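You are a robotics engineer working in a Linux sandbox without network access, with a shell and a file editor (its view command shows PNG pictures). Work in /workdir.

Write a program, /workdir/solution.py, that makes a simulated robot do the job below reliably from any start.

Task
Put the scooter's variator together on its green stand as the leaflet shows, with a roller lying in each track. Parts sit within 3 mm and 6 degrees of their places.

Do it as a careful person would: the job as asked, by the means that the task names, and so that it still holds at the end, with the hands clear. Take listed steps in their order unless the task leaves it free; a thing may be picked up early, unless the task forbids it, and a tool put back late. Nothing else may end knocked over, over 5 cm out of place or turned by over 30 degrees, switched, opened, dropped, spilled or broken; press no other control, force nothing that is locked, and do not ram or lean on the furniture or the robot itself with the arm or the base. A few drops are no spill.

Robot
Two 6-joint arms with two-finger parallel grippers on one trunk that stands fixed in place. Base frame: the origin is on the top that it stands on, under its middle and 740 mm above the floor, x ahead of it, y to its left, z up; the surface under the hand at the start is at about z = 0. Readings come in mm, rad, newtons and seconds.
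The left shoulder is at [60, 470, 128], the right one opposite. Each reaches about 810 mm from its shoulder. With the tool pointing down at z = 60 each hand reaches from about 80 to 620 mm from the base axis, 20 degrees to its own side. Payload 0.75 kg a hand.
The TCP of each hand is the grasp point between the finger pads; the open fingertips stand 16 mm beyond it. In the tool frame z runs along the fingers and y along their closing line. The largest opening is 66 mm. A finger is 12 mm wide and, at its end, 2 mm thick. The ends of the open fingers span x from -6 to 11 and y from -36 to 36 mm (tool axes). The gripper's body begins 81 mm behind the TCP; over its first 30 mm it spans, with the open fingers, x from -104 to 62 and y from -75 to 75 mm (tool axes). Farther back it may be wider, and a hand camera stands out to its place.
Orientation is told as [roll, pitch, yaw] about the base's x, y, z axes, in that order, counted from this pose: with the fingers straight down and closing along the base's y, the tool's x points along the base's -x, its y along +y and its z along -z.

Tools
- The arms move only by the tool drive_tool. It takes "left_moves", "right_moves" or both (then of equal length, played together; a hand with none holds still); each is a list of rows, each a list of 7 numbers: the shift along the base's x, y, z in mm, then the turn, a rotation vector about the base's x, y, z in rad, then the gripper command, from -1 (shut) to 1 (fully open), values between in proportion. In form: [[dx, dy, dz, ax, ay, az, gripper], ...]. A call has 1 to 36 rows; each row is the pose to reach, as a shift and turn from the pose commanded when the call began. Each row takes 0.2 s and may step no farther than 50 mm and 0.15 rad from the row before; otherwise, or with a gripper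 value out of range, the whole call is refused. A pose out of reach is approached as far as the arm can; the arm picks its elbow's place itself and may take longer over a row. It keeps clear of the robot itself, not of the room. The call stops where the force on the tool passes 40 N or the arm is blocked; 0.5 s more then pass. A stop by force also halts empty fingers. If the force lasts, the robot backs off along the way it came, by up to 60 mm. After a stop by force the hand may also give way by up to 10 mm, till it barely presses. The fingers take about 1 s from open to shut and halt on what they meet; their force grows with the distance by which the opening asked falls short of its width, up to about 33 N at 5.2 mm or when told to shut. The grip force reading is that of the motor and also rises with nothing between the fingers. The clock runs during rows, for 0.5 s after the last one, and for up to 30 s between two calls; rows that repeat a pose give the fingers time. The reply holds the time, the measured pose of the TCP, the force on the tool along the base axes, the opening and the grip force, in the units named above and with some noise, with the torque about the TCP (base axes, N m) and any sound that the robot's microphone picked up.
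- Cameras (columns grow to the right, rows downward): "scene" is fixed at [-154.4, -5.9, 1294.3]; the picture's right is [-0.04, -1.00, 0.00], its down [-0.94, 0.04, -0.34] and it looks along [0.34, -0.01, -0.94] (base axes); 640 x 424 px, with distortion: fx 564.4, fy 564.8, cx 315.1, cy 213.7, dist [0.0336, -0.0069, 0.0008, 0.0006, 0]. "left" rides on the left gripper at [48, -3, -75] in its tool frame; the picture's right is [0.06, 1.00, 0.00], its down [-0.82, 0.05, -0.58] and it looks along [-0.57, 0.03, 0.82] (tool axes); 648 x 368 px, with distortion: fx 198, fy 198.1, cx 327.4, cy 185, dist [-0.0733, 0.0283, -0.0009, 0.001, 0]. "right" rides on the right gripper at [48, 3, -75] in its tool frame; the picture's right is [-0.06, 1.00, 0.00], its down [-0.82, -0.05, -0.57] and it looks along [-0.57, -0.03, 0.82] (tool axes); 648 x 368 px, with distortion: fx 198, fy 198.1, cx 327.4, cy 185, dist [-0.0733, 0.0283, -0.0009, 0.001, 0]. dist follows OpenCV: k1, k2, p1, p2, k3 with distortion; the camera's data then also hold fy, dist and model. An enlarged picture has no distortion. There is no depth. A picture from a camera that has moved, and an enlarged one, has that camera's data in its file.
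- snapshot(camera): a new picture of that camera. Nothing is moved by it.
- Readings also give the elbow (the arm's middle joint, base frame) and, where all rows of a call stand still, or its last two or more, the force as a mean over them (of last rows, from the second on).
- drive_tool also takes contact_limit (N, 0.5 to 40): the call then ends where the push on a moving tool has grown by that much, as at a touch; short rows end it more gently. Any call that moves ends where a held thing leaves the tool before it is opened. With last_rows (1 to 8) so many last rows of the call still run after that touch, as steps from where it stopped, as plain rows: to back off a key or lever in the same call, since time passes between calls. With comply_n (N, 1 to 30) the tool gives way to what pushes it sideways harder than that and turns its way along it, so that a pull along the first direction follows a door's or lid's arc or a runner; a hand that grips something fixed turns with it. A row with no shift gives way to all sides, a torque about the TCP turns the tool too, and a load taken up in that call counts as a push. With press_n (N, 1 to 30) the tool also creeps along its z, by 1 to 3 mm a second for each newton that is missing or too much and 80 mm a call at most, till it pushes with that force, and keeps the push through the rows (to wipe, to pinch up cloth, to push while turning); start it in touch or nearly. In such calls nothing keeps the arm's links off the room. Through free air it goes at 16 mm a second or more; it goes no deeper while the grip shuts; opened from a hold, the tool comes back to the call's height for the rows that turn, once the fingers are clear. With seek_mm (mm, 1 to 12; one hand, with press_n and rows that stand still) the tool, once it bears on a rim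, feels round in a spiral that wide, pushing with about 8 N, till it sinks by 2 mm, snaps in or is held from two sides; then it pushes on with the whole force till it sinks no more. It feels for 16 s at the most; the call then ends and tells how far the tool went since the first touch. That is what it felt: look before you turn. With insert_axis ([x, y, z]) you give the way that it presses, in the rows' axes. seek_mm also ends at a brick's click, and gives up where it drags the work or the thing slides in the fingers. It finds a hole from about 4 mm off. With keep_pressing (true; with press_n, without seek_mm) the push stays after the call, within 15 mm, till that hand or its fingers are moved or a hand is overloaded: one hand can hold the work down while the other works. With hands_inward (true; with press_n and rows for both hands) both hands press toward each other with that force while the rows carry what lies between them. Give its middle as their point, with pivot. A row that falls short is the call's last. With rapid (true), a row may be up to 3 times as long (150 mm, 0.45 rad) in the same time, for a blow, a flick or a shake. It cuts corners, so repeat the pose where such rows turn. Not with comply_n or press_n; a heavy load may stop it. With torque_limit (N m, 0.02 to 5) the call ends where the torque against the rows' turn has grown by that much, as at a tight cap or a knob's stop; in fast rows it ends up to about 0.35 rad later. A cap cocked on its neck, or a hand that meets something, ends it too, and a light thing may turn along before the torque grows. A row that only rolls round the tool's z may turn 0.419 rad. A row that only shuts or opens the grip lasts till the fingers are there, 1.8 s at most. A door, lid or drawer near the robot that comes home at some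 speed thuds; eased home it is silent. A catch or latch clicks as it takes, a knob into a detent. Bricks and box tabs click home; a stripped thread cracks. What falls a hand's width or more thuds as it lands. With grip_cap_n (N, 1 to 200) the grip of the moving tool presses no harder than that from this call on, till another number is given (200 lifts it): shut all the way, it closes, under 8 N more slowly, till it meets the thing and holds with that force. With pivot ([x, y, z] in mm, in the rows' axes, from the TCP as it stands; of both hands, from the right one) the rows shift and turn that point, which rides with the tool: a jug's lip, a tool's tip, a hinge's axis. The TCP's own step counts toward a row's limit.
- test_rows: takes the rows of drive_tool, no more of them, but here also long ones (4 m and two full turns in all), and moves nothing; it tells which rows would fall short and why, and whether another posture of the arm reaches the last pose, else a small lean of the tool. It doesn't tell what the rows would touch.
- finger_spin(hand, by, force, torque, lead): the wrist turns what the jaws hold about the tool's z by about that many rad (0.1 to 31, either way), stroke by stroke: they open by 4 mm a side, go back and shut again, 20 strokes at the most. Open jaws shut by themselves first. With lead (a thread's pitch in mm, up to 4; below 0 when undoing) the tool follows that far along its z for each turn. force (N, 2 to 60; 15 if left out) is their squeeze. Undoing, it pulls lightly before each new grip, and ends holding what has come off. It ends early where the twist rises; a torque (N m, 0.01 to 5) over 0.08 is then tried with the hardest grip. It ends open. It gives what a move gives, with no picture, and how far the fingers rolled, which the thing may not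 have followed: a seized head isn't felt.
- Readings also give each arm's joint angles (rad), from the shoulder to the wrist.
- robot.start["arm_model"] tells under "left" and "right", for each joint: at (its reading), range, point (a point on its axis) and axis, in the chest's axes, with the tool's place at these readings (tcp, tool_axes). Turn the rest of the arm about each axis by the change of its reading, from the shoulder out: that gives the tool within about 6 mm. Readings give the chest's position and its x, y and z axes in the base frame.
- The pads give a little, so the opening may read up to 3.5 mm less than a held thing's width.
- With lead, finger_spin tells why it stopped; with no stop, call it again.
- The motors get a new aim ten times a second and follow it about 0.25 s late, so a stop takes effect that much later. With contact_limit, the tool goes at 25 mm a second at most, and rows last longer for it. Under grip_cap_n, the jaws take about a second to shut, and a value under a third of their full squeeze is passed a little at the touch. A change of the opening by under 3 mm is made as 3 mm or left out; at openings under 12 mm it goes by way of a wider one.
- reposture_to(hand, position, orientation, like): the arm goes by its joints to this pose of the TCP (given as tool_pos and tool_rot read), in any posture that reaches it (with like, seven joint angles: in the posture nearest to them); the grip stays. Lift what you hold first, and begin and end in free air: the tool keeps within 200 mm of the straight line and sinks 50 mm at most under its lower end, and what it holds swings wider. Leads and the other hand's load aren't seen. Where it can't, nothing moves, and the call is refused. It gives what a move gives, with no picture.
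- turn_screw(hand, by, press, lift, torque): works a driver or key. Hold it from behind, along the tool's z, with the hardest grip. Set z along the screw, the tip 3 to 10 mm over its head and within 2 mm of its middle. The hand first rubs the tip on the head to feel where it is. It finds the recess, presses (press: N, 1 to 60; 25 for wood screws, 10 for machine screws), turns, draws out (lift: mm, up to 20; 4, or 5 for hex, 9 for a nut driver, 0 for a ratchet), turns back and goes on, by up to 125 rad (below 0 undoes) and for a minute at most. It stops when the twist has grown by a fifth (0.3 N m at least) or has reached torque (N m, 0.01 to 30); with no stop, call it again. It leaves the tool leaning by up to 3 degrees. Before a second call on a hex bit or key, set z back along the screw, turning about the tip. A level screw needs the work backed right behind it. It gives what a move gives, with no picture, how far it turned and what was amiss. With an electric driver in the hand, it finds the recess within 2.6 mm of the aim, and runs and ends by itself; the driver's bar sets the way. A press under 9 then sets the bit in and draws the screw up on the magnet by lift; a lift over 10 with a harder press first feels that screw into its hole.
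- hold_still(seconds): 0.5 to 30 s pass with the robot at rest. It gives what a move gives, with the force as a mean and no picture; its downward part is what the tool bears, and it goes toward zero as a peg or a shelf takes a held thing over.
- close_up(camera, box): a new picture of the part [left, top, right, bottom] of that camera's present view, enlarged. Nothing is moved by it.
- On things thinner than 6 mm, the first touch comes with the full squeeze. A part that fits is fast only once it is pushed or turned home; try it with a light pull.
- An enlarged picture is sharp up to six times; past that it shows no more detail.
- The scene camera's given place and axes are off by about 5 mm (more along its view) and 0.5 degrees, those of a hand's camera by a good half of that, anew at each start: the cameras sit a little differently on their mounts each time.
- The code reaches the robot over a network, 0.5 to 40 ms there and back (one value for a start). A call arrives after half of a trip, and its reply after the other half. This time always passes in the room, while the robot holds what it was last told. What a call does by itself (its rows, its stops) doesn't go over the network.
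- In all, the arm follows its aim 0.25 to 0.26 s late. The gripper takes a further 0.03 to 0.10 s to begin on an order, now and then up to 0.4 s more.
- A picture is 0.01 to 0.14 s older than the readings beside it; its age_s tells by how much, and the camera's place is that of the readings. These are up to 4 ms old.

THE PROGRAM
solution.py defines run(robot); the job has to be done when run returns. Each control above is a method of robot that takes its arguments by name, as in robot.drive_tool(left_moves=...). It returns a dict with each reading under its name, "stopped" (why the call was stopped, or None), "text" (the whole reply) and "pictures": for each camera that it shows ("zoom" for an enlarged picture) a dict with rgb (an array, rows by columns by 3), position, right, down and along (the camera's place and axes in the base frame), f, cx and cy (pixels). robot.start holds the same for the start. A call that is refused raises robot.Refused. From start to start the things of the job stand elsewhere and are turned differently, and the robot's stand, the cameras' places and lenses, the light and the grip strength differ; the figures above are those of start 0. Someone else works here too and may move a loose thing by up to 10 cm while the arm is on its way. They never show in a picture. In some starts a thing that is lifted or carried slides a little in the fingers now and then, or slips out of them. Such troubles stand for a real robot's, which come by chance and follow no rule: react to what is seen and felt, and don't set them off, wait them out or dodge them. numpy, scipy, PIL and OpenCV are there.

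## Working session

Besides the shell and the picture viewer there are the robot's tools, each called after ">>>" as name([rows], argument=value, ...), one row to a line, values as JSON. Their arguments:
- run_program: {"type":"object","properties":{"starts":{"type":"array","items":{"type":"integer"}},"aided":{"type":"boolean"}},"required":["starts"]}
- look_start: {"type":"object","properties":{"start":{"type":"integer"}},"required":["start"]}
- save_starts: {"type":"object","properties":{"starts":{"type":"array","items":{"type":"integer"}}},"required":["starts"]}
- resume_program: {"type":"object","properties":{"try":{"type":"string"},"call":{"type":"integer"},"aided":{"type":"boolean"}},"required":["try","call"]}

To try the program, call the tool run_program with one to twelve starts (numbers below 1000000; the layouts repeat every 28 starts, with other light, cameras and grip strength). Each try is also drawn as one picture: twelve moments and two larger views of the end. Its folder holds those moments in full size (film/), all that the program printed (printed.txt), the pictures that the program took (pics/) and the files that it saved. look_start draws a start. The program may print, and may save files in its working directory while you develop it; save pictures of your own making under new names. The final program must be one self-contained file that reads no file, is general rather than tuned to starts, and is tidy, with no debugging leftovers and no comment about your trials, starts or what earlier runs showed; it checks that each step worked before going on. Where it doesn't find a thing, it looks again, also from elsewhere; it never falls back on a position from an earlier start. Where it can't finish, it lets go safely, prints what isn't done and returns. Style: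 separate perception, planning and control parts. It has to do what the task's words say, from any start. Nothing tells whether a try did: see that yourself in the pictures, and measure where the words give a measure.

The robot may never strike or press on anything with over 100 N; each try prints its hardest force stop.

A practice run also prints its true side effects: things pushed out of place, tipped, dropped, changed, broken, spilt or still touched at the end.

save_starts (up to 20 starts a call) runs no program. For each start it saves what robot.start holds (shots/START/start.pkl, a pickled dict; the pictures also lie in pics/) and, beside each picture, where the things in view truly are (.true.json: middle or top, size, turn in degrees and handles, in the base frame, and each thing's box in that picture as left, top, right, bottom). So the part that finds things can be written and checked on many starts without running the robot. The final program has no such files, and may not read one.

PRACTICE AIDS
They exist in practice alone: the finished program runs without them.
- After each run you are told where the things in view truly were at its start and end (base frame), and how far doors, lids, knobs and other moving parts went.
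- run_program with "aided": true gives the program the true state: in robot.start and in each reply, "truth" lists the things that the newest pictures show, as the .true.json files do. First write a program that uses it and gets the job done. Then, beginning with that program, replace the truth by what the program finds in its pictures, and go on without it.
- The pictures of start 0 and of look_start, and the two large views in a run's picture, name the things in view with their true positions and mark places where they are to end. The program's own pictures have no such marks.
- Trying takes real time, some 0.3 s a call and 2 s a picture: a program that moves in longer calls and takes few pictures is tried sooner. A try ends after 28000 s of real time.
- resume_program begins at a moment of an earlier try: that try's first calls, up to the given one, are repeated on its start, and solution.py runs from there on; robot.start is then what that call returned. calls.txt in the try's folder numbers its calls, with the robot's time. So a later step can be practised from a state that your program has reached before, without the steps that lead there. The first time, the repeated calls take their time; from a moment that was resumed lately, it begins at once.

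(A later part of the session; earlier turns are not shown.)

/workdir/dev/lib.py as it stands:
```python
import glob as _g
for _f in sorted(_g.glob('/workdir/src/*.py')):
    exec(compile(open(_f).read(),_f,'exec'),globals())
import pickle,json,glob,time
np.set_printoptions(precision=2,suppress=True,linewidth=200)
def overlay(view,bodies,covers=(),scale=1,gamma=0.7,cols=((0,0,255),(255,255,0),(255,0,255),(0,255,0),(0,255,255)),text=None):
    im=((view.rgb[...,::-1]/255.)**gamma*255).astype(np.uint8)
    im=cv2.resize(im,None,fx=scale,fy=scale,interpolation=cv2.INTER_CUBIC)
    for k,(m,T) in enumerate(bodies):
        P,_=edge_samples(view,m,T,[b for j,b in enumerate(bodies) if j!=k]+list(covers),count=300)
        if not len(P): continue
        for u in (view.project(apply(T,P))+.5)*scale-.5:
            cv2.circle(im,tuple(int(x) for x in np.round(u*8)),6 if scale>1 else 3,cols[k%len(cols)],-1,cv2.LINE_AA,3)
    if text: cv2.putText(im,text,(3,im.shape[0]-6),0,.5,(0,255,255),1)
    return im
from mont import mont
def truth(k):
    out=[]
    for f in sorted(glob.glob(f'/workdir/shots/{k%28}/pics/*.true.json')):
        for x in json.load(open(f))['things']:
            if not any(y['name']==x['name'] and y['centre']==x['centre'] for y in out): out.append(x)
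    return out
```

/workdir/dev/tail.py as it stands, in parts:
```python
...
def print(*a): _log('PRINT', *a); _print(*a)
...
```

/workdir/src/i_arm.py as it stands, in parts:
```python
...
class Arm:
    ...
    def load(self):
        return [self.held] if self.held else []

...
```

```bash
cd /workdir && cat src/e_chain.py src/f_calibration.py src/g_terrain.py src/h_plans.py
```

```text
# ----------------------------------------------------------------------------------------------
# Kinematics
# ----------------------------------------------------------------------------------------------

SIDES = ('right', 'left')
JOINTS = [0, 1, 3, 4, 5, 6]
DOWN = np.diag([-1., 1., -1.])


def read_pose(reply, side):
    matrix = Rotation.from_euler('xyz', reply[side + '_tool_rot']).as_matrix() @ DOWN
    return pose(matrix, reply[side + '_tool_pos'])


class Chain:
    """One arm's six joints, from the robot's own model of them."""

    def __init__(self, start, side):
        model = start['arm_model'][side]
        chest = shift(*start['chest position'])
        self.side = side
        self.at, self.limits = np.array(model['at'])[JOINTS], np.array(model['range'])[JOINTS]
        self.points, self.axes = apply(chest, model['point'])[JOINTS], unit(np.array(model['axis'])[JOINTS])
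        self.tool = chest @ pose(orthonormal(np.transpose(model['tool_axes'])), model['tcp'])
        self.wrist = inv(self.tool) @ np.r_[self.points[4], 1]
        self.crosses = np.array([np.cross(np.eye(3), axis) for axis in self.axes])

    def frames(self, q):
        """The tool's pose, and a point on each joint's axis with that axis."""
        angles = (q - self.at)[:, None, None]
        turns = np.eye(3) + np.sin(angles) * self.crosses + (1 - np.cos(angles)) * self.crosses @ self.crosses
        matrix, origin, points, axes = np.eye(3), np.zeros(3), np.empty((6, 3)), np.empty((6, 3))
        for j, turn in enumerate(turns):
            points[j], axes[j] = matrix @ self.points[j] + origin, matrix @ self.axes[j]
            matrix = matrix @ turn
            origin = points[j] - matrix @ self.points[j]
        return pose(matrix, origin) @ self.tool, points, axes

    def forward(self, q):
        return self.frames(q)[0]

    def jacobian(self, q, offset=np.eye(4)):
        """The pose `offset` on the tool, and how it turns (first three rows) and shifts with each joint."""
        tool, points, axes = self.frames(q)
        place = tool @ offset
        return place, np.r_[axes.T, np.cross(axes, place[:3, 3] - points).T]

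    def solve(self, goal, q):
        """The joints for a tool pose, in the posture of q; None where there are none."""
        for _ in range(30):
            place, jacobian = self.jacobian(q)
            step = np.linalg.solve(jacobian, np.r_[rotvec(goal @ inv(place)), goal[:3, 3] - place[:3, 3]])
            size = np.abs(step).max()
            q = q + step * min(1, 0.5 / max(size, 1e-9))
            if size < 1e-4:
                return q
        return None

    def upright_posture(self, goal):
        """The joints for a tool pose with the elbow up, all well within their ranges; else None."""
        wrist = goal @ self.wrist
        offset = wrist[:3] - self.points[1]
        upper, fore = np.linalg.norm(np.diff(self.points[[1, 2, 4]], axis=0), axis=1)
        if not 0.3 < np.linalg.norm(offset) / (upper + fore) < 0.975:
            return None
        azimuth = heading(offset)
        q = self.solve(goal, np.array([azimuth, 0.3, 1.3, 0, 1.5, wrap(azimuth - heading(goal[:, 1]) + np.pi / 2)]))
        if q is None:
            return None
        q = wrap(q)
        return q if np.all((q > self.limits[:, 0] + 0.12) & (q < self.limits[:, 1] - 0.12)) else None

    def joints_of(self, reply):
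        """The joint readings, sharpened by the finer reading of the tool's place."""
        q = np.array(reply[self.side + '_joint angles'])[JOINTS]
        read, (place, jacobian) = read_pose(reply, self.side), self.jacobian(q)
        weighted = jacobian.T * np.repeat([1 / 0.0007 ** 2, 1 / 0.12 ** 2], 3)
        error = np.r_[rotvec(read @ inv(place)), read[:3, 3] - place[:3, 3]]
        return q + np.linalg.solve(weighted @ jacobian + np.eye(6) / 0.0006 ** 2, weighted @ error)


class Calibration:
    """How the arms truly stand in the pulley's frame, worked out from sightings of the pulley.

    The unknowns are a correction of the robot's place and, for each arm, the offsets of its joint
    readings and a correction of its camera's mount.
    """

    DEVIATIONS = np.r_[0.002, 0.002, 0.05, 15, 15, 2,
                       [0.02, 0.01, 0.01, 0.05, 0.02, 0.04, 0.005, 0.005, 0.005, 2.5, 2.5, 2.5] * 2]
    NOISE = np.repeat([0.0025, 0.35], 3)
    MIDDLE = np.array([0, 0, 55.])

    def __init__(self, start):
        self.chains = {side: Chain(start, side) for side in SIDES}
        self.told_mounts = {side: inv(chain.forward(chain.joints_of(start))) @ View(start['pictures'][side]).pose
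                            for side, chain in self.chains.items()}
        self.rough_base, self.sightings = np.eye(4), []
        self.adopt(np.zeros(30))

    @staticmethod
    def columns(side):
        return np.arange(12) + 6 + 12 * SIDES.index(side)

    def adopt(self, errors):
        self.errors, self.base = errors, step_pose(errors[:6]) @ self.rough_base
        self.offsets = {side: errors[self.columns(side)[:6]] for side in SIDES}
        self.mounts = {side: self.told_mounts[side] @ step_pose(errors[self.columns(side)[6:]]) for side in SIDES}

    def camera(self, side, q):
        return self.base @ self.chains[side].forward(q + self.offsets[side]) @ self.mounts[side]

    def misfit(self, side, q, camera):
        """How far a sighting lies from the model, and how the unknowns would change that."""
        base = self.base
        tool, points, axes = self.chains[side].frames(q + self.offsets[side])
        expected = base @ tool @ self.mounts[side]
        error = camera @ inv(expected)

        def turns(about, through):
            return np.r_[about.T, np.cross(about, self.MIDDLE - through).T]

        def shifts(along):
            return np.r_[np.zeros((3, 3)), along]
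        jacobian = np.zeros((6, 30))
        jacobian[:, :6] = np.c_[turns(np.eye(3), np.zeros(3)), shifts(np.eye(3))]
        jacobian[:, self.columns(side)] = np.c_[turns(axes @ base[:3, :3].T, apply(base, points)),
                                                turns(expected[:3, :3].T, expected[:3, 3]),
                                                shifts(expected[:3, :3])]
        residual = np.r_[rotvec(error), apply(error, self.MIDDLE) - self.MIDDLE]
        return residual / self.NOISE, jacobian / self.NOISE[:, None]

    def add(self, side, q, camera):
        """Takes in that the camera truly stood at this pose when the joints read q."""
        if not self.sightings:
            moved = camera @ inv(self.camera(side, q))
            self.rough_base = pose(rot_z(heading(moved[:, 0])), moved[:3, 3] * [1, 1, 0])
            self.adopt(self.errors)
        self.sightings.append((side, q, camera))
        for k in range(3):
            normal, pull = np.diag(self.DEVIATIONS ** -2.), -self.errors / self.DEVIATIONS ** 2
            for sighting in self.sightings:
                residual, jacobian = self.misfit(*sighting)
                weight = 1 / (1 + residual @ residual / 30) if k else 1
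                normal, pull = normal + weight * jacobian.T @ jacobian, pull + weight * jacobian.T @ residual
            self.adopt(self.errors + np.linalg.solve(normal, pull))
# ----------------------------------------------------------------------------------------------
# Planning: the room that the hand needs and the room that there is
# ----------------------------------------------------------------------------------------------

ROOMS = np.array([2, 5, 10])


def hand_points(opening):
    """Points on the hand, in its own frame, and for each the index of the room that it needs."""
    points = [[x, side * (opening / 2 + y), -back]
              for back in (0, 3, 6, 10, 14, 19, 25, 32, 40, 49, 59, 70, 81) for side in (-1, 1)
              for x in np.linspace(-5 - 0.367 * back, 5 + 0.226 * back, 5) for y in (0.1 * back, 1.5 + 0.366 * back)]
    for backs, xs, ys in (((92, 127), (-25, 25), (-75, 75)), ((86, 125), (35, 62), (-24, 24)),
                          ((104, 145), (-107, -45), (-32, 32)), ((150, 220), (-40, 40), (-40, 40))):
        points += [[x, y, -back] for back in backs for x in np.linspace(*xs, 4) for y in np.linspace(*ys, 9)]
    points = np.array(points)
    return points, np.digitize(-points[:, 2], [22, 75])


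class Terrain:
    """A map of how high things stand, one cell a millimetre, widened by each of the ROOMS."""

    CORNER, SIZE = np.array([-480, -640]), (860, 1440)

    def __init__(self, base, scene, without=None):
        cells = np.moveaxis(np.indices(self.SIZE, np.float32), 0, -1) + self.CORNER.astype(np.float32)

        def distance(point):
            return np.hypot(cells[..., 0] - point[0], cells[..., 1] - point[1])
        height = (BOARD_TOP * on_board(cells)).astype(np.float32)
        for mesh, place in [(RAILS, np.eye(4)), *scene.bodies(without)]:
            height = np.maximum(height, self.tops(mesh, place))
        foot, half = (shift(165), 280) if scene.leaflet is None else (scene.leaflet, LEAFLET_WIDTH / 2 + 3)
        behind, beside = np.moveaxis((cells - foot[:2, 3]) @ foot[:2, :2], -1, 0)
        card = LEAFLET_SLOPE * (behind + 3) * (np.abs(beside) < half)
        to_mast = distance(base[:3, 3])
        mast = np.select([to_mast < 22, to_mast < 40, to_mast < 50], [2000, 115, 50])
        feet = [np.select([r < 70, r < 125], [200, 30]) for r in (distance(apply(base, [60, y, 0])) for y in (-470, 470))]
        self.height = np.max([height, card, mast, *feet], axis=0).astype(np.float32)
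        self.widened = np.array([cv2.dilate(self.height, cv2.getStructuringElement(cv2.MORPH_ELLIPSE, (2 * r + 1,) * 2))
                                 for r in ROOMS])

    def tops(self, mesh, place):
        corners = apply(place, mesh.vertices)[mesh.faces[mesh.normals @ place[2, :3] > 0.02]]
        height = np.zeros(self.SIZE, np.float32)
        for face in corners[np.argsort(corners[..., 2].max(1))]:
            cv2.fillConvexPoly(height, np.round(face[:, :2] - self.CORNER).astype(np.int32)[:, ::-1].copy(),
                               float(face[:, 2].max()))
        return height

    def cell(self, points):
        return tuple(np.clip(np.round(points[..., :2] - self.CORNER).astype(int), 0, np.array(self.SIZE) - 1).T)

    def headroom(self, points, rooms):
        """By how much the lowest of these points clears what is under and beside it."""
        return np.min(points[:, 2] - self.widened[(rooms, *self.cell(points))] - 0.7 * ROOMS[rooms])

    def level_floor(self, point, radius):
        """The floor's height if it is flat and bare this far round a point, else None."""
        i, j = self.cell(point)
        patch = self.height[i - radius:i + radius + 1, j - radius:j + radius + 1]
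        return float(patch.max()) if patch.size and np.ptp(patch) < 0.1 and patch.max() < BOARD_TOP + 1 else None
# ----------------------------------------------------------------------------------------------
# Planning: grasps, places to set a part down, and ways. Poses are the hand's, in the pulley's frame.
# ----------------------------------------------------------------------------------------------

HOVER = 24.

# A plan takes a part by `grasp` and ends with the hand at `release`: over a free `spot`, or else at the seat.
Grasp = namedtuple('Grasp', 'hand width opening lean cost')
Plan = namedtuple('Plan', 'arm grasp release spot')


def hand_axes(yaw, lean):
    """The hand pointing down, leaned so that its tips point along the yaw."""
    return rot_z(yaw) @ rot(-Y * lean) @ DOWN


def raised(place, by):
    return shift(z=by) @ place


def turns_left(kind, axes):
    """How many quarter turns a part lacks of lying as it will in the pulley."""
    upward = axes[2, 2]
    if kind == 'roller':
        return int(abs(upward) > 0.7)
    return int(abs(upward) < 0.7) + 2 * int(upward < -0.7 and kind in ('slide', 'plate'))


def stance(part):
    """Axes of the part as it lies: z up, and x along its own z unless that stands upright."""
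    axes = part.pose[:3, :3]
    along = axes[:, 0 if abs(axes[2, 2]) > 0.7 else 2]
    if part.kind == 'slide' or abs(axes[2, 2]) > 0.7:
        k = np.argmax(np.abs(axes[2]))
        up = axes[:, k] * np.sign(axes[2, k])
    else:
        up = unit(Z - along * along[2])
    return np.c_[along, np.cross(up, along), up]


def grasps(part, for_seat):
    """The ways to take a part: those fit for seating it, or else all that hold it safely."""
    kind, frame, mesh = part.kind, stance(part), MESHES[part.kind]
    standing = abs(part.pose[2, 2]) > 0.7
    yaws = range(0, 360, 15 if standing and kind != 'slide' else 90)
    leans = (0, 10, -10, 20, -20, 30, -30, 40, -40, 45, -45, 50, -50)
    depths = {'collar': (1,), 'plate': (2.3,), 'slide': (1.5, -1.5)}.get(kind, (3.5, 1))
    if for_seat:
        yaws = {'roller': (90, 270), 'slide': (0, 180)}.get(kind, yaws)
        leans = leans if kind == 'roller' else (0,)
        depths = {'boss': (-2.5,), 'roller': (-3,), 'slide': (-1,)}.get(kind, depths)
    anchors = [apply(part.pose, Z * 6.5 * (kind == 'plate'))]
    if kind == 'boss':
        anchors = [part.pose[:3, 3] + way * 9 for way in ([frame[:, 2]] if standing else [frame[:, 0], -frame[:, 0]])]
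    for yaw, lean in product(np.radians(yaws), np.radians(leans)):
        axes = frame @ hand_axes(yaw, lean)
        width = 22.9 if kind == 'plate' else np.ptp(mesh.vertices @ (part.pose[:3, :3].T @ axes[:, 1]))
        safe_depths = depths if kind == 'slide' or abs(lean) > 0.5 else depths[:1]
        flat_faces = kind == 'slide' or abs(axes[:, 1] @ part.pose[:3, 2]) > 0.7
        play = (0, 3.5, -3.5) if not for_seat and (flat_faces or not standing) else (0,)
        for anchor, depth, aside, spare in product(anchors if width < 30 else [], safe_depths, play, (11, 6)):
            cost = (abs(lean) + 0.5 * (spare < 8) + 0.3 * (kind == 'slide' and width > 11.6)
                    + 0.2 * depths.index(depth) + 0.1 * abs(aside))
            tips = anchor + depth * axes[:, 2] + aside * np.cross(axes[:, 1], frame[:, 2])
            yield Grasp(pose(axes, tips), width, width + spare, lean, cost)


def seatings(seat, held):
    """The poses of the hand that put a part, held in it at this pose, in its seat."""
    if seat.kind == 'roller':
        both = [hand_axes(heading(seat.pose[:, 0]) + flip, 0) for flip in (0, np.pi)]
        return [pose(axes, seat.pose[:3, 3] - axes @ held[:3, 3]) for axes in both]
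    if held[2, 2] > 0:
        held = held @ UPSIDE_DOWN
    spins = np.radians(range(0, 360, {'slide': 360, 'plate': 120}.get(seat.kind, 30)))
    return [seat.pose @ pose(rot_z(spin)) @ inv(held) for spin in spins]


def strain(arm, hand):
    """How awkward a pose is for an arm, with the room to lift from it; None if it is out of reach."""
    q = arm.joints_for(hand)
    if q is None or arm.joints_for(raised(hand, HOVER + 15)) is None:
        return None
    return 0.04 * q[5] ** 2 + 0.1 * q[3] ** 2 + 0.05 * np.abs(q - arm.q).sum()


class Planner:
    """Plans the next move of one part among the others."""

    def __init__(self, arms, terrain, part):
        self.arms, self.terrain, self.part = arms, terrain, part
        self.shapes, self.spots = {}, {}

    def has_room(self, hand, opening):
        key = round(opening)
        if key not in self.shapes:
            self.shapes[key] = hand_points(key)
        points, rooms = self.shapes[key]
        return self.terrain.headroom(apply(hand, points), rooms) > 0

    def reachable_grasps(self, arm, for_seat):
        rated = [(strain(arm, grasp.hand), grasp) for grasp in grasps(self.part, for_seat)
                 if self.has_room(grasp.hand, grasp.opening)]
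        return sorted((grasp._replace(cost=grasp.cost + cost) for cost, grasp in rated if cost is not None),
                      key=lambda grasp: grasp.cost)

    def plans(self, seat):
        """Plans that bring the part nearer to its seat, the best first."""
        lacking = turns_left(self.part.kind, self.part.pose)
        if not lacking:
            yield from self.seating_plans(seat)
        options = [(arm, grasp) for arm in self.arms for grasp in self.reachable_grasps(arm, False)]
        for turning, handy in ((True, True), (True, False), (False, True)) if lacking else ((False, True),):
            rated = [(grasp.cost + (grasp.lean - turn) ** 2 * turning + grasp.lean ** 2 * turning
                      + 0.15 * self.arms.index(arm), turn, arm, grasp)
                     for arm, grasp in options for turn in ((-np.pi / 2, np.pi / 2) if turning else (0,))
                     if not turning or self.helps(grasp, turn, lacking)]
            for _, turn, arm, grasp in sorted(rated, key=lambda entry: entry[0]):
                spots = [spot for spot in self.free_spots(arm, handy)
                         if turning or np.linalg.norm(spot - self.part.pose[:3, 3]) > 50]
                end = self.set_down(arm, inv(grasp.hand) @ self.part.pose, grasp.lean - turn, grasp.opening, spots)
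                if end:
                    yield Plan(arm, grasp, *end)

    def seating_plans(self, seat):
        arm = self.arms[0]
        for grasp in self.reachable_grasps(arm, True):
            rated = [(strain(arm, raised(hand, seat.entry)), hand)
                     for hand in seatings(seat, inv(grasp.hand) @ self.part.pose)]
            rated = [entry for entry in rated if entry[0] is not None]
            if rated:
                yield Plan(arm, grasp, min(rated, key=lambda entry: entry[0])[1], None)

    def helps(self, grasp, turn, lacking):
        """Whether this quarter turn about the closing line sets the part more nearly right, fingers on top."""
        after = pose(hand_axes(0, grasp.lean - turn)) @ inv(grasp.hand) @ self.part.pose
        return (abs(grasp.lean - turn) < 0.9 and turns_left(self.part.kind, after) < lacking
                and (self.part.kind != 'boss' or after[2, 3] < 0))

    def free_spots(self, arm, handy):
        """Bare places that this arm reaches, and the seating arm too if they are to be `handy`."""
        if (arm, handy) not in self.spots:
            shoulders = [a.shoulder() for a in ((arm, self.arms[0]) if handy else (arm,))]
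            rated = []
            for x, y in product(range(130, 460, 12), range(-330, 330, 12)):
                spot = apply(arm.calibration.base, [x, y, 0])
                farthest = max(np.linalg.norm((spot - shoulder)[:2]) for shoulder in shoulders)
                floor = self.terrain.level_floor(spot, RADII[self.part.kind] + 8) if farthest < 560 else None
                if floor is not None:
                    crowded = sum(self.terrain.level_floor(spot, radius) is None for radius in (28, 36, 44))
                    cost = max(farthest - 500, 0) + 15 * crowded + 0.15 * np.linalg.norm(spot) + max(200 - x, 0)
                    rated.append((cost, np.r_[spot[:2], floor]))
            self.spots[arm, handy] = [spot for _, spot in sorted(rated, key=lambda entry: entry[0])][:60]
        return self.spots[arm, handy]

    def set_down(self, arm, held, lean, opening, spots):
        """The hand's pose that sets the part down with this lean and the free spot for it, or None."""
        kind = self.part.kind
        for spot in spots:
            rated = []
            for yaw in heading(spot - arm.shoulder()) + np.radians(range(0, 360, 30)):
                hand = resting(kind, held, hand_axes(yaw, lean), spot)
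                cost = strain(arm, hand) if self.has_room(hand, opening) else None
                if cost is not None:
                    after = hand @ held
                    pointing_away = after[:3, 2] @ unit(spot - self.arms[0].shoulder())
                    rated.append((cost + pointing_away * (turns_left(kind, after) == 1), hand))
            if rated:
                return min(rated, key=lambda entry: entry[0])[1], spot
        return None


def resting(kind, held, axes, spot):
    """The hand's pose, with about these axes, in which the held part rests squarely on a spot."""
    axes = swing(stance(Part(kind, pose(axes) @ held))[:, 2], Z) @ axes
    part = pose(axes) @ held
    lowest = apply(part, MESHES[kind].vertices)[:, 2].min()
    return pose(axes, spot - np.r_[part[:2, 3], lowest])


def route(arm, terrain, goal, opening):
    """Poses to pass on the way to a goal so that the hand and its load stay clear; None if there are none."""
    points = np.vstack([hand_points(opening)[0]] + [apply(part.pose, MESHES[part.kind].vertices[::3]) for part in arm.load()])
    start, hub = arm.hand(), arm.hub()

    def at_least(place, height):
        return raised(place, max(height - place[2, 3], 0))

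    def is_clear(way):
        joints = [arm.joints_for(place) for place in way]
        if any(q is None for q in joints):
            return False
        path = np.array([joints[0]] + [q for a, b in zip(joints, joints[1:]) for q in arm.line(a, b)])
        hands = [arm.hand(a + (b - a) * t) for a, b in zip(path, path[1:]) for t in (0.3, 0.7, 1)]
        return all(terrain.headroom(apply(hand, points), len(ROOMS) - 1) > 4 for hand in hands)
    heights = sorted(product((0, 55, 75, 105, 140, 180), repeat=2), key=lambda pair: sum(pair) + abs(pair[0] - pair[1]) / 3)
    for vias in ([], [pose(end[:3, :3], hub) for end in (start, goal)]):
        tried = set()
        for pair in heights:
            first, last = at_least(start, pair[0]), at_least(goal, pair[1])
            if (first[2, 3], last[2, 3]) not in tried and is_clear([first, *vias, last]):
                return [first] * int(first[2, 3] > start[2, 3]) + [*vias, last] + [goal] * int(last[2, 3] > goal[2, 3])
            tried.add((first[2, 3], last[2, 3]))
    return None


def vantage(arm, target, distance, yaw, slant, off=10):
    """The hand's pose whose camera sees a target from this far and this slant, `off` degrees beside its tips' way."""
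    yaw, slant, off = np.radians([yaw, slant, off])
    axes = hand_axes(yaw, slant - off)
    camera = np.asarray(target) - distance * hand_axes(yaw, slant)[:, 2]
    return pose(axes, camera - axes @ inv(arm.hand_in_camera)[:3, 3])
```

```bash
cd /workdir && cat dev/tail.py dev/lg.sh dev/build.py dev/t_sends.py; python dev/build.py
```

```text
# ================= DEV TAIL =================
import time as _t, pickle as _p, traceback as _tb, sys as _sys
np.set_printoptions(precision=2, suppress=True, linewidth=220)
_LOG = {'t0': _t.time(), 'n': 0, 'time': 0, 'rec': []}
def _log(*a):
    with open('log.txt', 'a') as f: f.write('%3d %5.0f ' % (_LOG['n'], _LOG['time']) + ' '.join(str(x) for x in a) + '\n')
class _Spy:
    def __init__(s, r): s._r = r; s.start = r.start; s.Refused = r.Refused
    def __getattr__(s, n):
        f = getattr(s._r, n)
        def g(**k):
            _LOG['n'] += 1
            r = f(**k)
            _LOG['time'] = r.get('time_s', _LOG['time']); _LOG['last'] = r
            if r.get('stopped'): _log('STOPPED', r['stopped'])
            if n == 'test_rows' and 'every row is in reach' not in r['text']: _log('test_rows', r['text'].split('(')[-1][:90].replace('\n', ' | '))
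            snd = [l for l in r.get('text', '').split('\n') if 'sound' in l.lower() or 'heard' in l.lower()]
            if snd: _log('SOUND', snd)
            return r
        return g
def _vw(v): return dict(n=v.n, pose=v.pose, f=v.f, centre=v.centre, dist=v.dist, width=v.width, hic=v.covers[0][1])
def _wrap(owner, name, after):
    f = getattr(owner, name) if isinstance(owner, type) else owner[name]
    def g(*a, **k):
        r = f(*a, **k); after(r, *a, **k); return r
    setattr(owner, name, g) if isinstance(owner, type) else owner.__setitem__(name, g)
def _f(v, n=1): return '(' + ','.join('%.*f' % (n, x) for x in v) + ')'
def _d(a): return np.degrees(a)
def _parts(o): return [(next((k for k, m in MESHES.items() if m is b[0]), 'pulley'), b[1]) for b in o]
def _look(v, arm, *a): v.n = _LOG['n']; v.width = arm.width; _LOG['view'] = v
_wrap(Arm, 'look', _look)
def _rec(r, v, kind, spot, scene, known=None):
    _LOG['rec'].append(dict(op='rec', view=_vw(v), kind=kind, spot=spot, known=known, out=r and r.pose, others=_parts(scene.bodies())))
    _log('rec' if known is None else 'hov', kind, _f(spot, 0), '->', None if r is None else (_f(r.pose[:3, 3]) + ' z' + _f(r.pose[:3, 2]) + ' yaw %.0f' % _d(heading(r.pose[:, 0]))), 'fit %.2f %d col %.2f' % _LOG['fit'])
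_wrap(globals(), 'recognise', _rec)
_wrap(globals(), 'is_part', lambda r, c, fit: _LOG.__setitem__('fit', (fit.score, fit.count, c) if fit else (0, 0, 0)))
def _held(r, v, kind, hand, exp):
    _LOG['rec'].append(dict(op='held', view=_vw(v), kind=kind, hand=hand, exp=exp, out=None if r is None else hand @ r))
    _log('held', kind, None if r is None else ('d' + _f(r[:3, 3] - exp[:3, 3]) + ' turn' + _f(_d(rotvec(r @ inv(exp))))), 'w', v.width, 'best %.2f' % max(_LOG['m'][-(2 if kind == 'roller' else 6):]))
_wrap(globals(), 'find_held', _held)
_wrap(globals(), 'match', lambda r, *a, **k: (_LOG.setdefault('m', []).append(r.score), _LOG.__setitem__('mf', r)))
def _seated(r, v, seat, others):
    f = _LOG['mf']; _LOG['rec'].append(dict(op='seat', view=_vw(v), kind=seat.kind, seat=seat.pose, out=f.pose if r is None else r, ok=r is not None, others=_parts(others)))
    p = f.pose if r is None else r
    _log('seat', seat.kind, r is not None, _f(pose_step(inv(seat.pose) @ p)[3:]), _f(_d(rotvec(inv(seat.pose) @ p))), 'best %.2f n %d' % (max(_LOG['m'][-2:]), f.count))
_wrap(globals(), 'find_seated', _seated)
def _leaf(r, v): _LOG['rec'].append(dict(op='leaf', view=_vw(v), out=r)); _log('leaflet', None if r is None else (r[:2, 3], _d(rotvec(r))[2]))
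_wrap(globals(), 'find_leaflet', _leaf)
_wrap(globals(), 'find_fingers', lambda r, *a: _log('fingers %.2f' % r.score, inv(r.pose)[:3, 3]))
def _sight(r, job, arm, v, fit):
    _LOG['rec'].append(dict(op='sight', view=_vw(v), kind='pulley', out=fit.pose))
    res = job.calibration.misfit(*job.calibration.sightings[-1])[0] * Calibration.NOISE if r else None
    _log('sight', arm.side, r, '%.2f %d' % (fit.score, fit.count), 'miss', apply(fit.pose, [0, 0, 60]) - [0, 0, 60], _d(rotvec(fit.pose)), 'left', None if res is None else res[3:])
_wrap(Scout, 'take_sighting', _sight)
def _fp(r, job, arm):
    f = _LOG['mf']; _LOG['rec'].append(dict(op='sight', view=_vw(_LOG['view']), kind='pulley', out=f.pose))
    _log(' pulley', _f(job.scene.pulley[:3, 3]), '%.1f' % _d(heading(job.scene.pulley[:, 0])), '%.2f %d' % (f.score, f.count))
_wrap(Scout, 'follow_pulley', _fp)
def _plan(r, job, part, seat):
    p = r[0]; _log('PLAN', part.kind, p.arm.side, 'lean %.0f open %.0f cost %.2f' % (_d(p.grasp.lean), p.grasp.opening, p.grasp.cost), 'tips', _f(p.grasp.hand[:3, 3], 0), 'spot', p.spot is not None and _f(p.spot, 0), 'way', len(r[1]))
_wrap(Job, 'choose_plan', _plan)
_wrap(Arm, 'come_down', lambda r, arm, *g: _log(' down', _f(arm.hand()[:3, 3] - g[-1][:3, 3]), 'bias', _f(arm.bias * 1000, 0)))
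_wrap(Arm, 'align', lambda r, arm, g, p, tol: _log(' align', _f(apply(arm.hand(), p) - apply(g, p)), _f(_d(rotvec(arm.hand() @ inv(g))))))
_wrap(Arm, 'lower', lambda r, arm, g, p=(0, 0, 0): _log(' lower', _f(apply(arm.hand(), p) - apply(g, p)), 'z %.1f' % arm.hand()[2, 3], 'F', _f(_LOG['last'][arm.side + '_force'], 0)))
_wrap(Arm, 'wiggle', lambda r, arm, g, p: _log(' WIGGLE', _f(apply(arm.hand(), p) - apply(g, p)), 'z %.1f' % arm.hand()[2, 3], 'F', _f(_LOG['last'][arm.side + '_force'], 0)))
_wrap(Arm, 'send', lambda r, arm, c: _LOG.setdefault('sends', []).append((_LOG['n'], arm.side, np.array(c), arm.q, arm.bias.copy(), np.r_[_LOG['last'][arm.side + '_moment'], _LOG['last'][arm.side + '_force']])))
_wrap(Arm, 'grip', lambda r, arm, o: _log(' grip %.1f -> %.1f' % (o, arm.width)))
_print = print
def print(*a): _log('PRINT', *a); _print(*a)
_run = run
def run(robot):
    try: _run(_Spy(robot))
    except Exception: _log(_tb.format_exc()); _print(_tb.format_exc()[-700:])
    _p.dump(_LOG['rec'], open('rec.pkl', 'wb')); _p.dump(_LOG.get('sends'), open('sends.pkl', 'wb')); _log('END real %.0f' % (_t.time() - _LOG['t0']))
#!/bin/bash
# lg.sh RUN [from to] : compact log
f=/workdir/runs/$1/log.txt
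awk -v a=${2:-0} -v b=${3:-99999} '$1+0>=a && $1+0<=b' $f | sed 's/  */ /g' | grep -v "${X:-^$}" | cut -c1-${W:-130}
import glob,sys
src='\n\n'.join(open(f).read().rstrip('\n')+'\n' for f in sorted(glob.glob('/workdir/src/*.py')))
if 'final' not in sys.argv: src+=open('/workdir/dev/tail.py').read()
for a in sys.argv[1:]:
    if a.endswith('.py'): src+=open(a).read()
open('/workdir/solution.py','w').write(src); compile(src,'solution.py','exec'); print(src.count('\n'),'lines')
from lib import *
import sys
from t_plan import Fake
run=sys.argv[1]; k=int(run.split('start')[1]); job=Job(Fake(k%28)); S=pickle.load(open(f'/workdir/runs/{run}/sends.pkl','rb'))
a,b=int(sys.argv[2]),int(sys.argv[3]); last=None
for n,side,c,q,bias,*w in S:
    arm=job.arms[SIDES.index(side)]; arm.bias=np.zeros(6); load,fr=arm.resistance(q)
    if a<=n<=b: print(n,len(c),'dq',((q-last)*1000).round(0),'cmd-q-load',((c[-1]-q-load)*1000).round(0),'prev',((c[-2]-q-load)*1000).round(0) if len(c)>1 else '','fr',(fr*1000).round(0) if n==a else '')
    last=q
1747 lines
```

```bash
cd /workdir && for s in 0 3 4 5; do echo == $s; grep -E "WIGGLE|PRINT" runs/015_start$s/log.txt | sed 's/  */ /g' | cut -c1-90; done
```

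```text
== 0
137 170 WIGGLE (0.2,0.4,5.6) z 64.9 F (-3,-6,0)
174 227 PRINT Setback: a roller is not where it was
215 294 WIGGLE (1.3,-0.8,4.9) z 67.5 F (-4,-5,1)
221 303 WIGGLE (0.4,-0.1,4.5) z 67.0 F (-3,-3,0)
330 504 WIGGLE (0.6,-0.2,1.6) z 62.7 F (-2,-2,-0)
== 3
207 279 WIGGLE (0.9,-0.3,4.4) z 80.1 F (-1,-2,3)
214 292 WIGGLE (0.5,-0.2,4.2) z 79.8 F (-2,-2,4)
223 308 WIGGLE (0.3,-0.6,3.9) z 79.5 F (-2,-2,2)
== 4
130 168 WIGGLE (0.9,0.0,6.4) z 65.8 F (0,0,10)
136 178 WIGGLE (0.4,0.0,5.4) z 64.7 F (-1,0,4)
145 194 WIGGLE (1.0,-0.0,6.6) z 65.9 F (-1,-0,8)
154 209 WIGGLE (0.1,0.6,5.3) z 64.6 F (-2,0,4)
155 211 PRINT Setback: the roller does not go in
201 284 PRINT Setback: there is no way to take a roller
217 316 PRINT Setback: the fingers do not get round a roller
241 352 PRINT Setback: there is no way to take a roller
251 374 PRINT Setback: there is no way to take a roller
261 395 PRINT Setback: there is no way to take a roller
332 491 PRINT Setback: no roller was found
400 579 PRINT Setback: no roller was found
400 579 PRINT Not done: a roller could not be seated
== 5
127 164 WIGGLE (0.1,0.0,2.1) z 61.4 F (-2,-2,-0)
151 199 WIGGLE (0.6,0.4,2.1) z 61.4 F (2,0,0)
202 283 PRINT Setback: there is no way to take a roller
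308 464 PRINT Setback: a slide is not where it was
377 567 WIGGLE (1.0,1.9,1.4) z 83.7 F (1,2,0)
379 572 WIGGLE (1.1,1.7,5.4) z 82.6 F (-2,-2,1)
388 589 WIGGLE (1.7,1.7,3.8) z 86.0 F (-3,-2,1)
397 605 WIGGLE (0.3,1.3,4.2) z 86.6 F (-1,-1,2)
406 622 WIGGLE (0.5,0.6,3.9) z 86.2 F (0,2,-0)
407 624 PRINT Setback: the collar does not go in
408 625 PRINT Not done: there is no place to set the collar down
```

```bash
cd /workdir && X='down\|rec\|grip' dev/lg.sh 015_start0 | awk '/PLAN/{p=0} /held/{p=1} p' | grep -v "pulley" | head -90
```

```text
 71 63 held boss d(-0.3,-0.1,0.2) turn(0.4,-0.1,-2.0) w 19.9 best 0.85
 76 71 align (-0.3,-0.8,4.2) (-0.1,-0.0,0.1)
 77 73 lower (0.0,0.2,-0.8) z 108.7 F (3,4,-0)
 78 78 lower (0.1,-0.0,0.9) z 56.8 F (-3,-5,-1)
 82 80 seat boss True (-0.0,-0.1,0.5) (-0.3,-0.1,-0.1) best 0.91 n 472
 93 100 held roller d(0.4,-0.0,0.1) turn(0.3,0.2,0.0) w 12.8 best 0.97
 94 100 align (-0.0,-0.2,2.7) (0.2,-0.0,-0.1)
 95 102 lower (0.2,0.1,-0.3) z 59.0 F (2,3,-0)
 99 105 seat roller True (0.0,0.4,0.2) (-0.4,-0.0,1.6) best 0.92 n 381
110 124 held roller d(-0.9,0.0,0.1) turn(-0.1,-1.5,-0.1) w 12.8 best 0.95
115 133 align (1.4,0.5,0.2) (0.3,0.0,-0.4)
116 135 lower (0.2,-0.2,1.1) z 60.4 F (3,4,0)
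120 138 seat roller True (-0.9,0.5,-0.4) (-0.3,-0.2,0.0) best 0.92 n 359
130 156 held roller d(-0.3,0.0,0.2) turn(-0.1,0.2,-0.3) w 12.8 best 0.91
135 163 align (0.2,-0.0,4.7) (-0.5,0.0,-0.2)
136 166 lower (0.1,0.4,5.4) z 64.7 F (-5,-8,-1)
137 170 WIGGLE (0.2,0.4,5.6) z 64.9 F (-3,-6,0)
139 171 held roller d(-0.0,-0.0,0.0) turn(0.1,1.6,0.1) w 12.8 best 0.92
144 179 align (0.3,0.4,1.4) (-0.2,-0.2,-0.1)
145 181 lower (-0.2,-0.3,1.4) z 60.7 F (-3,-4,-2)
149 184 seat roller True (-0.1,0.4,-0.2) (-0.3,-0.0,-1.3) best 0.91 n 382
160 204 held roller d(-0.7,0.0,-3.1) turn(0.0,-3.2,-0.1) w 12.8 best 0.86
165 213 align (-0.6,-1.4,-1.2) (-0.5,0.5,-0.2)
166 214 lower (-0.1,-0.3,1.8) z 61.1 F (-4,-5,-2)
170 217 seat roller True (0.6,0.6,-0.4) (0.4,0.0,-2.7) best 0.90 n 382
191 254 held roller d(2.5,-0.0,1.2) turn(0.3,1.6,0.5) w 12.8 best 0.89
192 254 align (0.1,-0.1,2.7) (0.3,0.0,0.1)
193 256 lower (-0.3,0.2,0.8) z 60.2 F (3,4,-1)
197 259 seat roller True (-0.3,0.7,0.5) (0.2,-0.3,-0.7) best 0.94 n 382
208 279 held roller d(3.2,-0.0,1.9) turn(0.8,-2.1,0.1) w 12.8 best 0.94
213 288 align (-0.1,-0.9,1.4) (-0.2,0.0,0.1)
214 289 lower (0.6,0.4,4.9) z 67.5 F (-2,-3,1)
215 294 WIGGLE (1.3,-0.8,4.9) z 67.5 F (-4,-5,1)
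217 295 held roller d(-0.0,0.0,-0.0) turn(0.0,0.2,-0.2) w 12.8 best 0.93
219 297 align (0.3,0.2,3.5) (0.5,0.0,0.2)
220 299 lower (0.1,0.2,4.4) z 66.9 F (-2,-3,0)
221 303 WIGGLE (0.4,-0.1,4.5) z 67.0 F (-3,-3,0)
223 305 held roller d(0.0,0.0,-0.1) turn(-0.0,2.3,-0.0) w 12.8 best 0.93
226 309 align (0.4,-0.0,-0.1) (-0.1,-0.3,-0.1)
227 311 lower (-0.1,-0.7,1.1) z 63.6 F (1,1,-1)
228 312 lower (0.3,-0.8,1.5) z 60.8 F (3,3,-1)
232 315 seat roller True (0.5,0.5,0.4) (0.3,-0.1,-0.8) best 0.92 n 381
242 338 held slide d(1.3,0.0,2.3) turn(0.2,0.5,0.3) w 10.1 best 0.71
243 339 lower (0.2,0.2,1.0) z 18.1 F (-0,0,-1)
254 359 held slide d(-0.4,-0.0,0.3) turn(0.6,-0.6,0.4) w 10.1 best 0.71
259 367 align (-0.8,-0.2,2.9) (0.2,0.8,-0.0)
260 369 lower (-0.7,-0.5,0.6) z 77.0 F (1,1,-1)
261 371 lower (-0.3,-0.0,1.2) z 64.1 F (-1,0,-0)
265 374 seat slide True (-0.2,0.2,-0.2) (0.1,-0.0,-0.0) best 0.70 n 626
277 402 held slide d(0.3,0.1,0.2) turn(-0.7,0.0,-0.2) w 10.1 best 0.77
278 404 lower (-1.5,0.3,2.2) z 17.0 F (-3,8,-2)
290 430 held slide d(-0.2,-0.0,1.2) turn(0.0,-0.3,0.1) w 10.1 best 0.75
292 432 align (0.1,0.3,2.0) (-0.3,-0.1,-0.2)
293 434 lower (0.2,-0.2,0.6) z 77.6 F (1,2,-1)
294 436 lower (0.6,0.3,1.3) z 64.7 F (5,7,0)
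298 439 seat slide True (0.2,-0.0,0.0) (-0.1,0.5,-0.6) best 0.75 n 629
310 463 held slide d(-0.1,0.1,1.1) turn(0.1,0.2,0.0) w 10.1 best 0.74
311 465 lower (-0.1,-2.4,1.8) z 17.6 F (0,-0,-1)
325 493 held slide d(0.7,-0.0,-1.4) turn(0.4,-0.7,0.3) w 10.1 best 0.79
327 496 align (0.2,-0.2,0.2) (-0.1,-0.1,0.1)
328 498 lower (0.7,0.2,1.0) z 75.7 F (-0,-1,-0)
329 500 lower (0.6,-0.0,1.9) z 63.0 F (1,-0,0)
330 504 WIGGLE (0.6,-0.2,1.6) z 62.7 F (-2,-2,-0)
334 507 seat slide True (0.6,0.1,-0.0) (0.1,-0.1,0.2) best 0.76 n 719
347 530 held plate d(0.3,-0.1,-0.5) turn(-0.0,0.0,-0.1) w 22.3 best 0.78
348 530 align (0.1,-0.0,2.2) (0.1,0.1,0.4)
349 532 lower (0.1,-0.2,-0.9) z 81.4 F (-2,-1,-2)
350 534 lower (0.6,0.2,0.5) z 67.3 F (0,1,-0)
354 537 seat plate True (0.3,-0.0,0.0) (-0.4,0.5,0.4) best 0.75 n 832
364 553 held collar d(1.7,0.0,3.2) turn(-0.3,0.0,-1.1) w 23.7 best 0.88
365 555 lower (0.8,0.4,1.5) z 16.6 F (-1,-0,1)
376 569 held collar d(1.2,0.0,0.1) turn(0.5,0.3,-0.8) w 23.7 best 0.87
378 572 align (-0.1,0.3,2.0) (-0.9,-0.4,-0.0)
379 574 lower (-0.1,-0.2,0.0) z 81.8 F (1,2,-0)
380 575 lower (-0.1,-0.1,1.4) z 78.1 F (0,-0,-1)
384 577 seat collar True (0.1,0.1,0.8) (-0.4,-0.2,-0.6) best 0.83 n 1072
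385 581 END real 986
```

```bash
cd /workdir/dev && export OMP_NUM_THREADS=1 && python t_sends.py 015_start0 106 116 && echo && python t_sends.py 015_start0 157 166 && echo && python t_sends.py 015_start0 205 215
```

```text
106 11 dq [  0.  37.  31.   2. -67.   0.] cmd-q-load [ 0. -2.  2. -1. -3.  2.] prev [ 0. 10. 10. -1. -6.  2.] fr [ 5. 12.  8.  3.  3.  6.]
107 1 dq [ 0. -0. -0.  1.  0. -0.] cmd-q-load [ 0. -2.  2. -2. -3.  2.] prev  fr 
108 3 dq [ -0. -52. -38.   4.  86.  -2.] cmd-q-load [ 0. -3. -1. -2.  7.  2.] prev [  0. -16. -10.  -1.  10.  -4.] fr 
109 18 dq [-447.  193. -418.    5.  216. -183.] cmd-q-load [ 5. -6.  6.  1. -4.  5.] prev [ 5.  8. 15.  1. -7.  5.] fr 
112 9 dq [  1. -12.  26.  -1. -19.   1.] cmd-q-load [ 4.  0. -3.  2.  1.  5.] prev [ 4. 15.  6.  2. -2.  5.] fr 
113 9 dq [ 2.  7. -8.  1.  8. -0.] cmd-q-load [ 3. -3.  1.  1. -3.  5.] prev [ 3. 12.  9.  1. -6.  5.] fr 
114 7 dq [ 0. -1. -0. 12. -2. -5.] cmd-q-load [-0. -2.  1. -5. -2.  6.] prev [-0. -2.  1. -2. -5. -1.] fr 
115 7 dq [ -0.  -0.  -1. -10.  -4.  12.] cmd-q-load [ 0. -2.  1.  2.  2. -5.] prev [ 0. -2.  1. -1.  5.  2.] fr 
116 6 dq [  1.   6.  25.   1. -30.   0.] cmd-q-load [ 1. -2.  4. -0. -5.  2.] prev [ 6. 12. 13. -0. -8.  7.] fr 

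157 1 dq [ 0. -1. -0. -3.  1.  1.] cmd-q-load [-0. -1.  2.  3.  0. -5.] prev  fr [ 5. 18. 11.  3.  3.  6.]
158 3 dq [  0. -23. -71.   5.  87. -15.] cmd-q-load [-0. -0. 10. -0.  3.  5.] prev [ -0. -19.  -1.   3.   6.  -2.] fr 
159 20 dq [-251. -434.  657.   89.  126.  738.] cmd-q-load [ 2.  0. -3.  1.  3.  2.] prev [ 2. 14.  6.  1. -0.  2.] fr 
162 9 dq [ 2. 13. -7.  0. -9. -0.] cmd-q-load [ 2. -3.  4.  1.  0.  5.] prev [ 2. 10. 13.  1. -3.  5.] fr 
163 7 dq [-0.  1. -0.  5.  1.  2.] cmd-q-load [ 0. -2.  2.  1.  4. -1.] prev [ 0. -2.  2.  4.  7.  6.] fr 
164 7 dq [-0. -1.  1.  2.  8.  1.] cmd-q-load [ 0. -1.  1. -1. -3. -2.] prev [ 0. -1.  1.  2.  0. -9.] fr 
165 7 dq [ 0.  0.  1. -3. -0.  2.] cmd-q-load [-0. -2.  2.  2. -6. -5.] prev [ -0.  -2.   2.  -1.  -9. -12.] fr 
166 5 dq [  0.   8.   5.   1. -15.   0.] cmd-q-load [ 0.  3.  1.  0. -3. -3.] prev [ 0. 16.  9.  0. -6. -3.] fr 

205 1 dq [ 0. -0. -0. -5.  5.  0.] cmd-q-load [ 0. -0.  5. -4. -2.  2.] prev  fr [ 5. 20. 12.  3.  3.  6.]
206 3 dq [  0. -44. -51. -48.  70.  68.] cmd-q-load [-0.  6.  9. -3. -4. -3.] prev [ -0. -14.  -3.  -6.  -1.   4.] fr 
207 19 dq [-116. -495.  649. -611.  445. -242.] cmd-q-load [ 5. -4.  3.  0. -6.  9.] prev [ 5. 10. 11.  0. -9.  9.] fr 
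210 9 dq [  9.  -1.   2.  -1. -12.  17.] cmd-q-load [ 0. -1. -1.  1. -1. -1.] prev [ 0. 12.  8.  1. -4. -1.] fr 
211 7 dq [-0. -0. -1. -0.  3.  0.] cmd-q-load [ 0. -1.  1.  3. -5. -2.] prev [ 0. -1.  1.  6. -9. -8.] fr 
212 7 dq [  0.  -0.  -0.   3. -12.   0.] cmd-q-load [-0. -1.  1.  2.  6. -2.] prev [-0. -1.  1.  5.  3. -8.] fr 
213 7 dq [-0. -0. -2.  2. 17. -2.] cmd-q-load [ 0. -1.  2.  1. -9. -0.] prev [ 0. -1.  2.  4. -6. -7.] fr 
214 6 dq [  0.   5.  15.   0. -30.  -0.] cmd-q-load [ 1.  9.  1. -0. -4.  0.] prev [ 3. 22.  9. -0. -8.  3.] fr 
215 18 dq [-0.  1. -1. -6.  3. 11.] cmd-q-load [  1.   8.   2.   6.  -8. -11.] prev [  1.   8.   2.   6.  -8. -11.] fr 
```

```bash
cd /workdir/dev && export OMP_NUM_THREADS=1 && cat > /tmp/per.py <<'E'
import pickle,numpy as np,glob
for run in ['015_start0','015_start3','015_start5','016_start5','017_start5','018_start5']:
    try: S=pickle.load(open(f'/workdir/runs/{run}/sends.pkl','rb'))
    except Exception as e: print(run,e); continue
    Q=np.array([s[3] for s in S if s[1]=='right']); out=[]
    for j in range(6):
        q=Q[:,j]; q=q[np.r_[True,np.abs(np.diff(q))>0.002]]
        P=1/np.linspace(1/0.06,1/0.002,6000); R=np.abs(np.exp(2j*np.pi*q[None]/P[:,None]).mean(1))**2*len(q)
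        out.append('%.2f:%.1f'%(P[R.argmax()]*1000,R.max()))
    print(run,len(Q),out)
E
python /tmp/per.py; cat /tmp/exp1.py | head -60
```

```text
015_start0 193 ['46.86:6.2', '2.70:11.8', '13.95:8.9', '51.11:44.0', '2.66:9.2', '49.48:19.6']
015_start3 184 ['4.25:8.6', '8.48:7.3', '19.58:7.0', '60.00:30.2', '36.95:6.4', '52.85:16.9']
015_start5 237 ['56.97:6.8', '5.03:7.5', '2.30:7.6', '55.69:37.5', '2.34:7.7', '2.34:14.1']
016_start5 [Errno 2] No such file or directory: '/workdir/runs/016_start5/sends.pkl'
017_start5 [Errno 2] No such file or directory: '/workdir/runs/017_start5/sends.pkl'
018_start5 65 ['4.85:4.2', '2.55:5.3', '2.42:5.1', '60.00:8.4', '60.00:10.2', '60.00:8.8']


def _run(robot):
    job = Job(robot); arm = job.arms[0]; job.arms[1].jump(job.arms[1].rest())
    goal = pose(hand_axes(1.0, 0), [325, -130, 140]); arm.jump(raised(goal, 30)); arm.come_down(goal)
    out = {}; q0 = arm.q.copy(); load, fr = arm.resistance(q0); W = np.r_[0, 0, 0, 1, 1, 1.]
    def rec(name, c):
        arm.send(c); r = robot.hold_still(seconds=1.0); w = np.r_[r['right_moment'], np.array(r['right_force'])]
        J = arm.chain.jacobian(arm.q)[1] * np.r_[1, 1, 1, .001, .001, .001][:, None]
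        out.setdefault(name, []).append((np.array(c[-1]) - load - q0, arm.q - q0, J.T @ w, arm.chain.joints_of(r) - q0))
    for k in list(range(0, 20)) + list(range(20, -4, -1)):
        rec('stair', [q0 + load + np.eye(6)[4] * 0.001 * k])
    for k in range(20):
        rec('rand', [q0 + load + np.random.randn(6) * [.01, .02, .02, .01, .01, .01]] * 2)
    _p.dump(out, open('exp.pkl', 'wb'))
```

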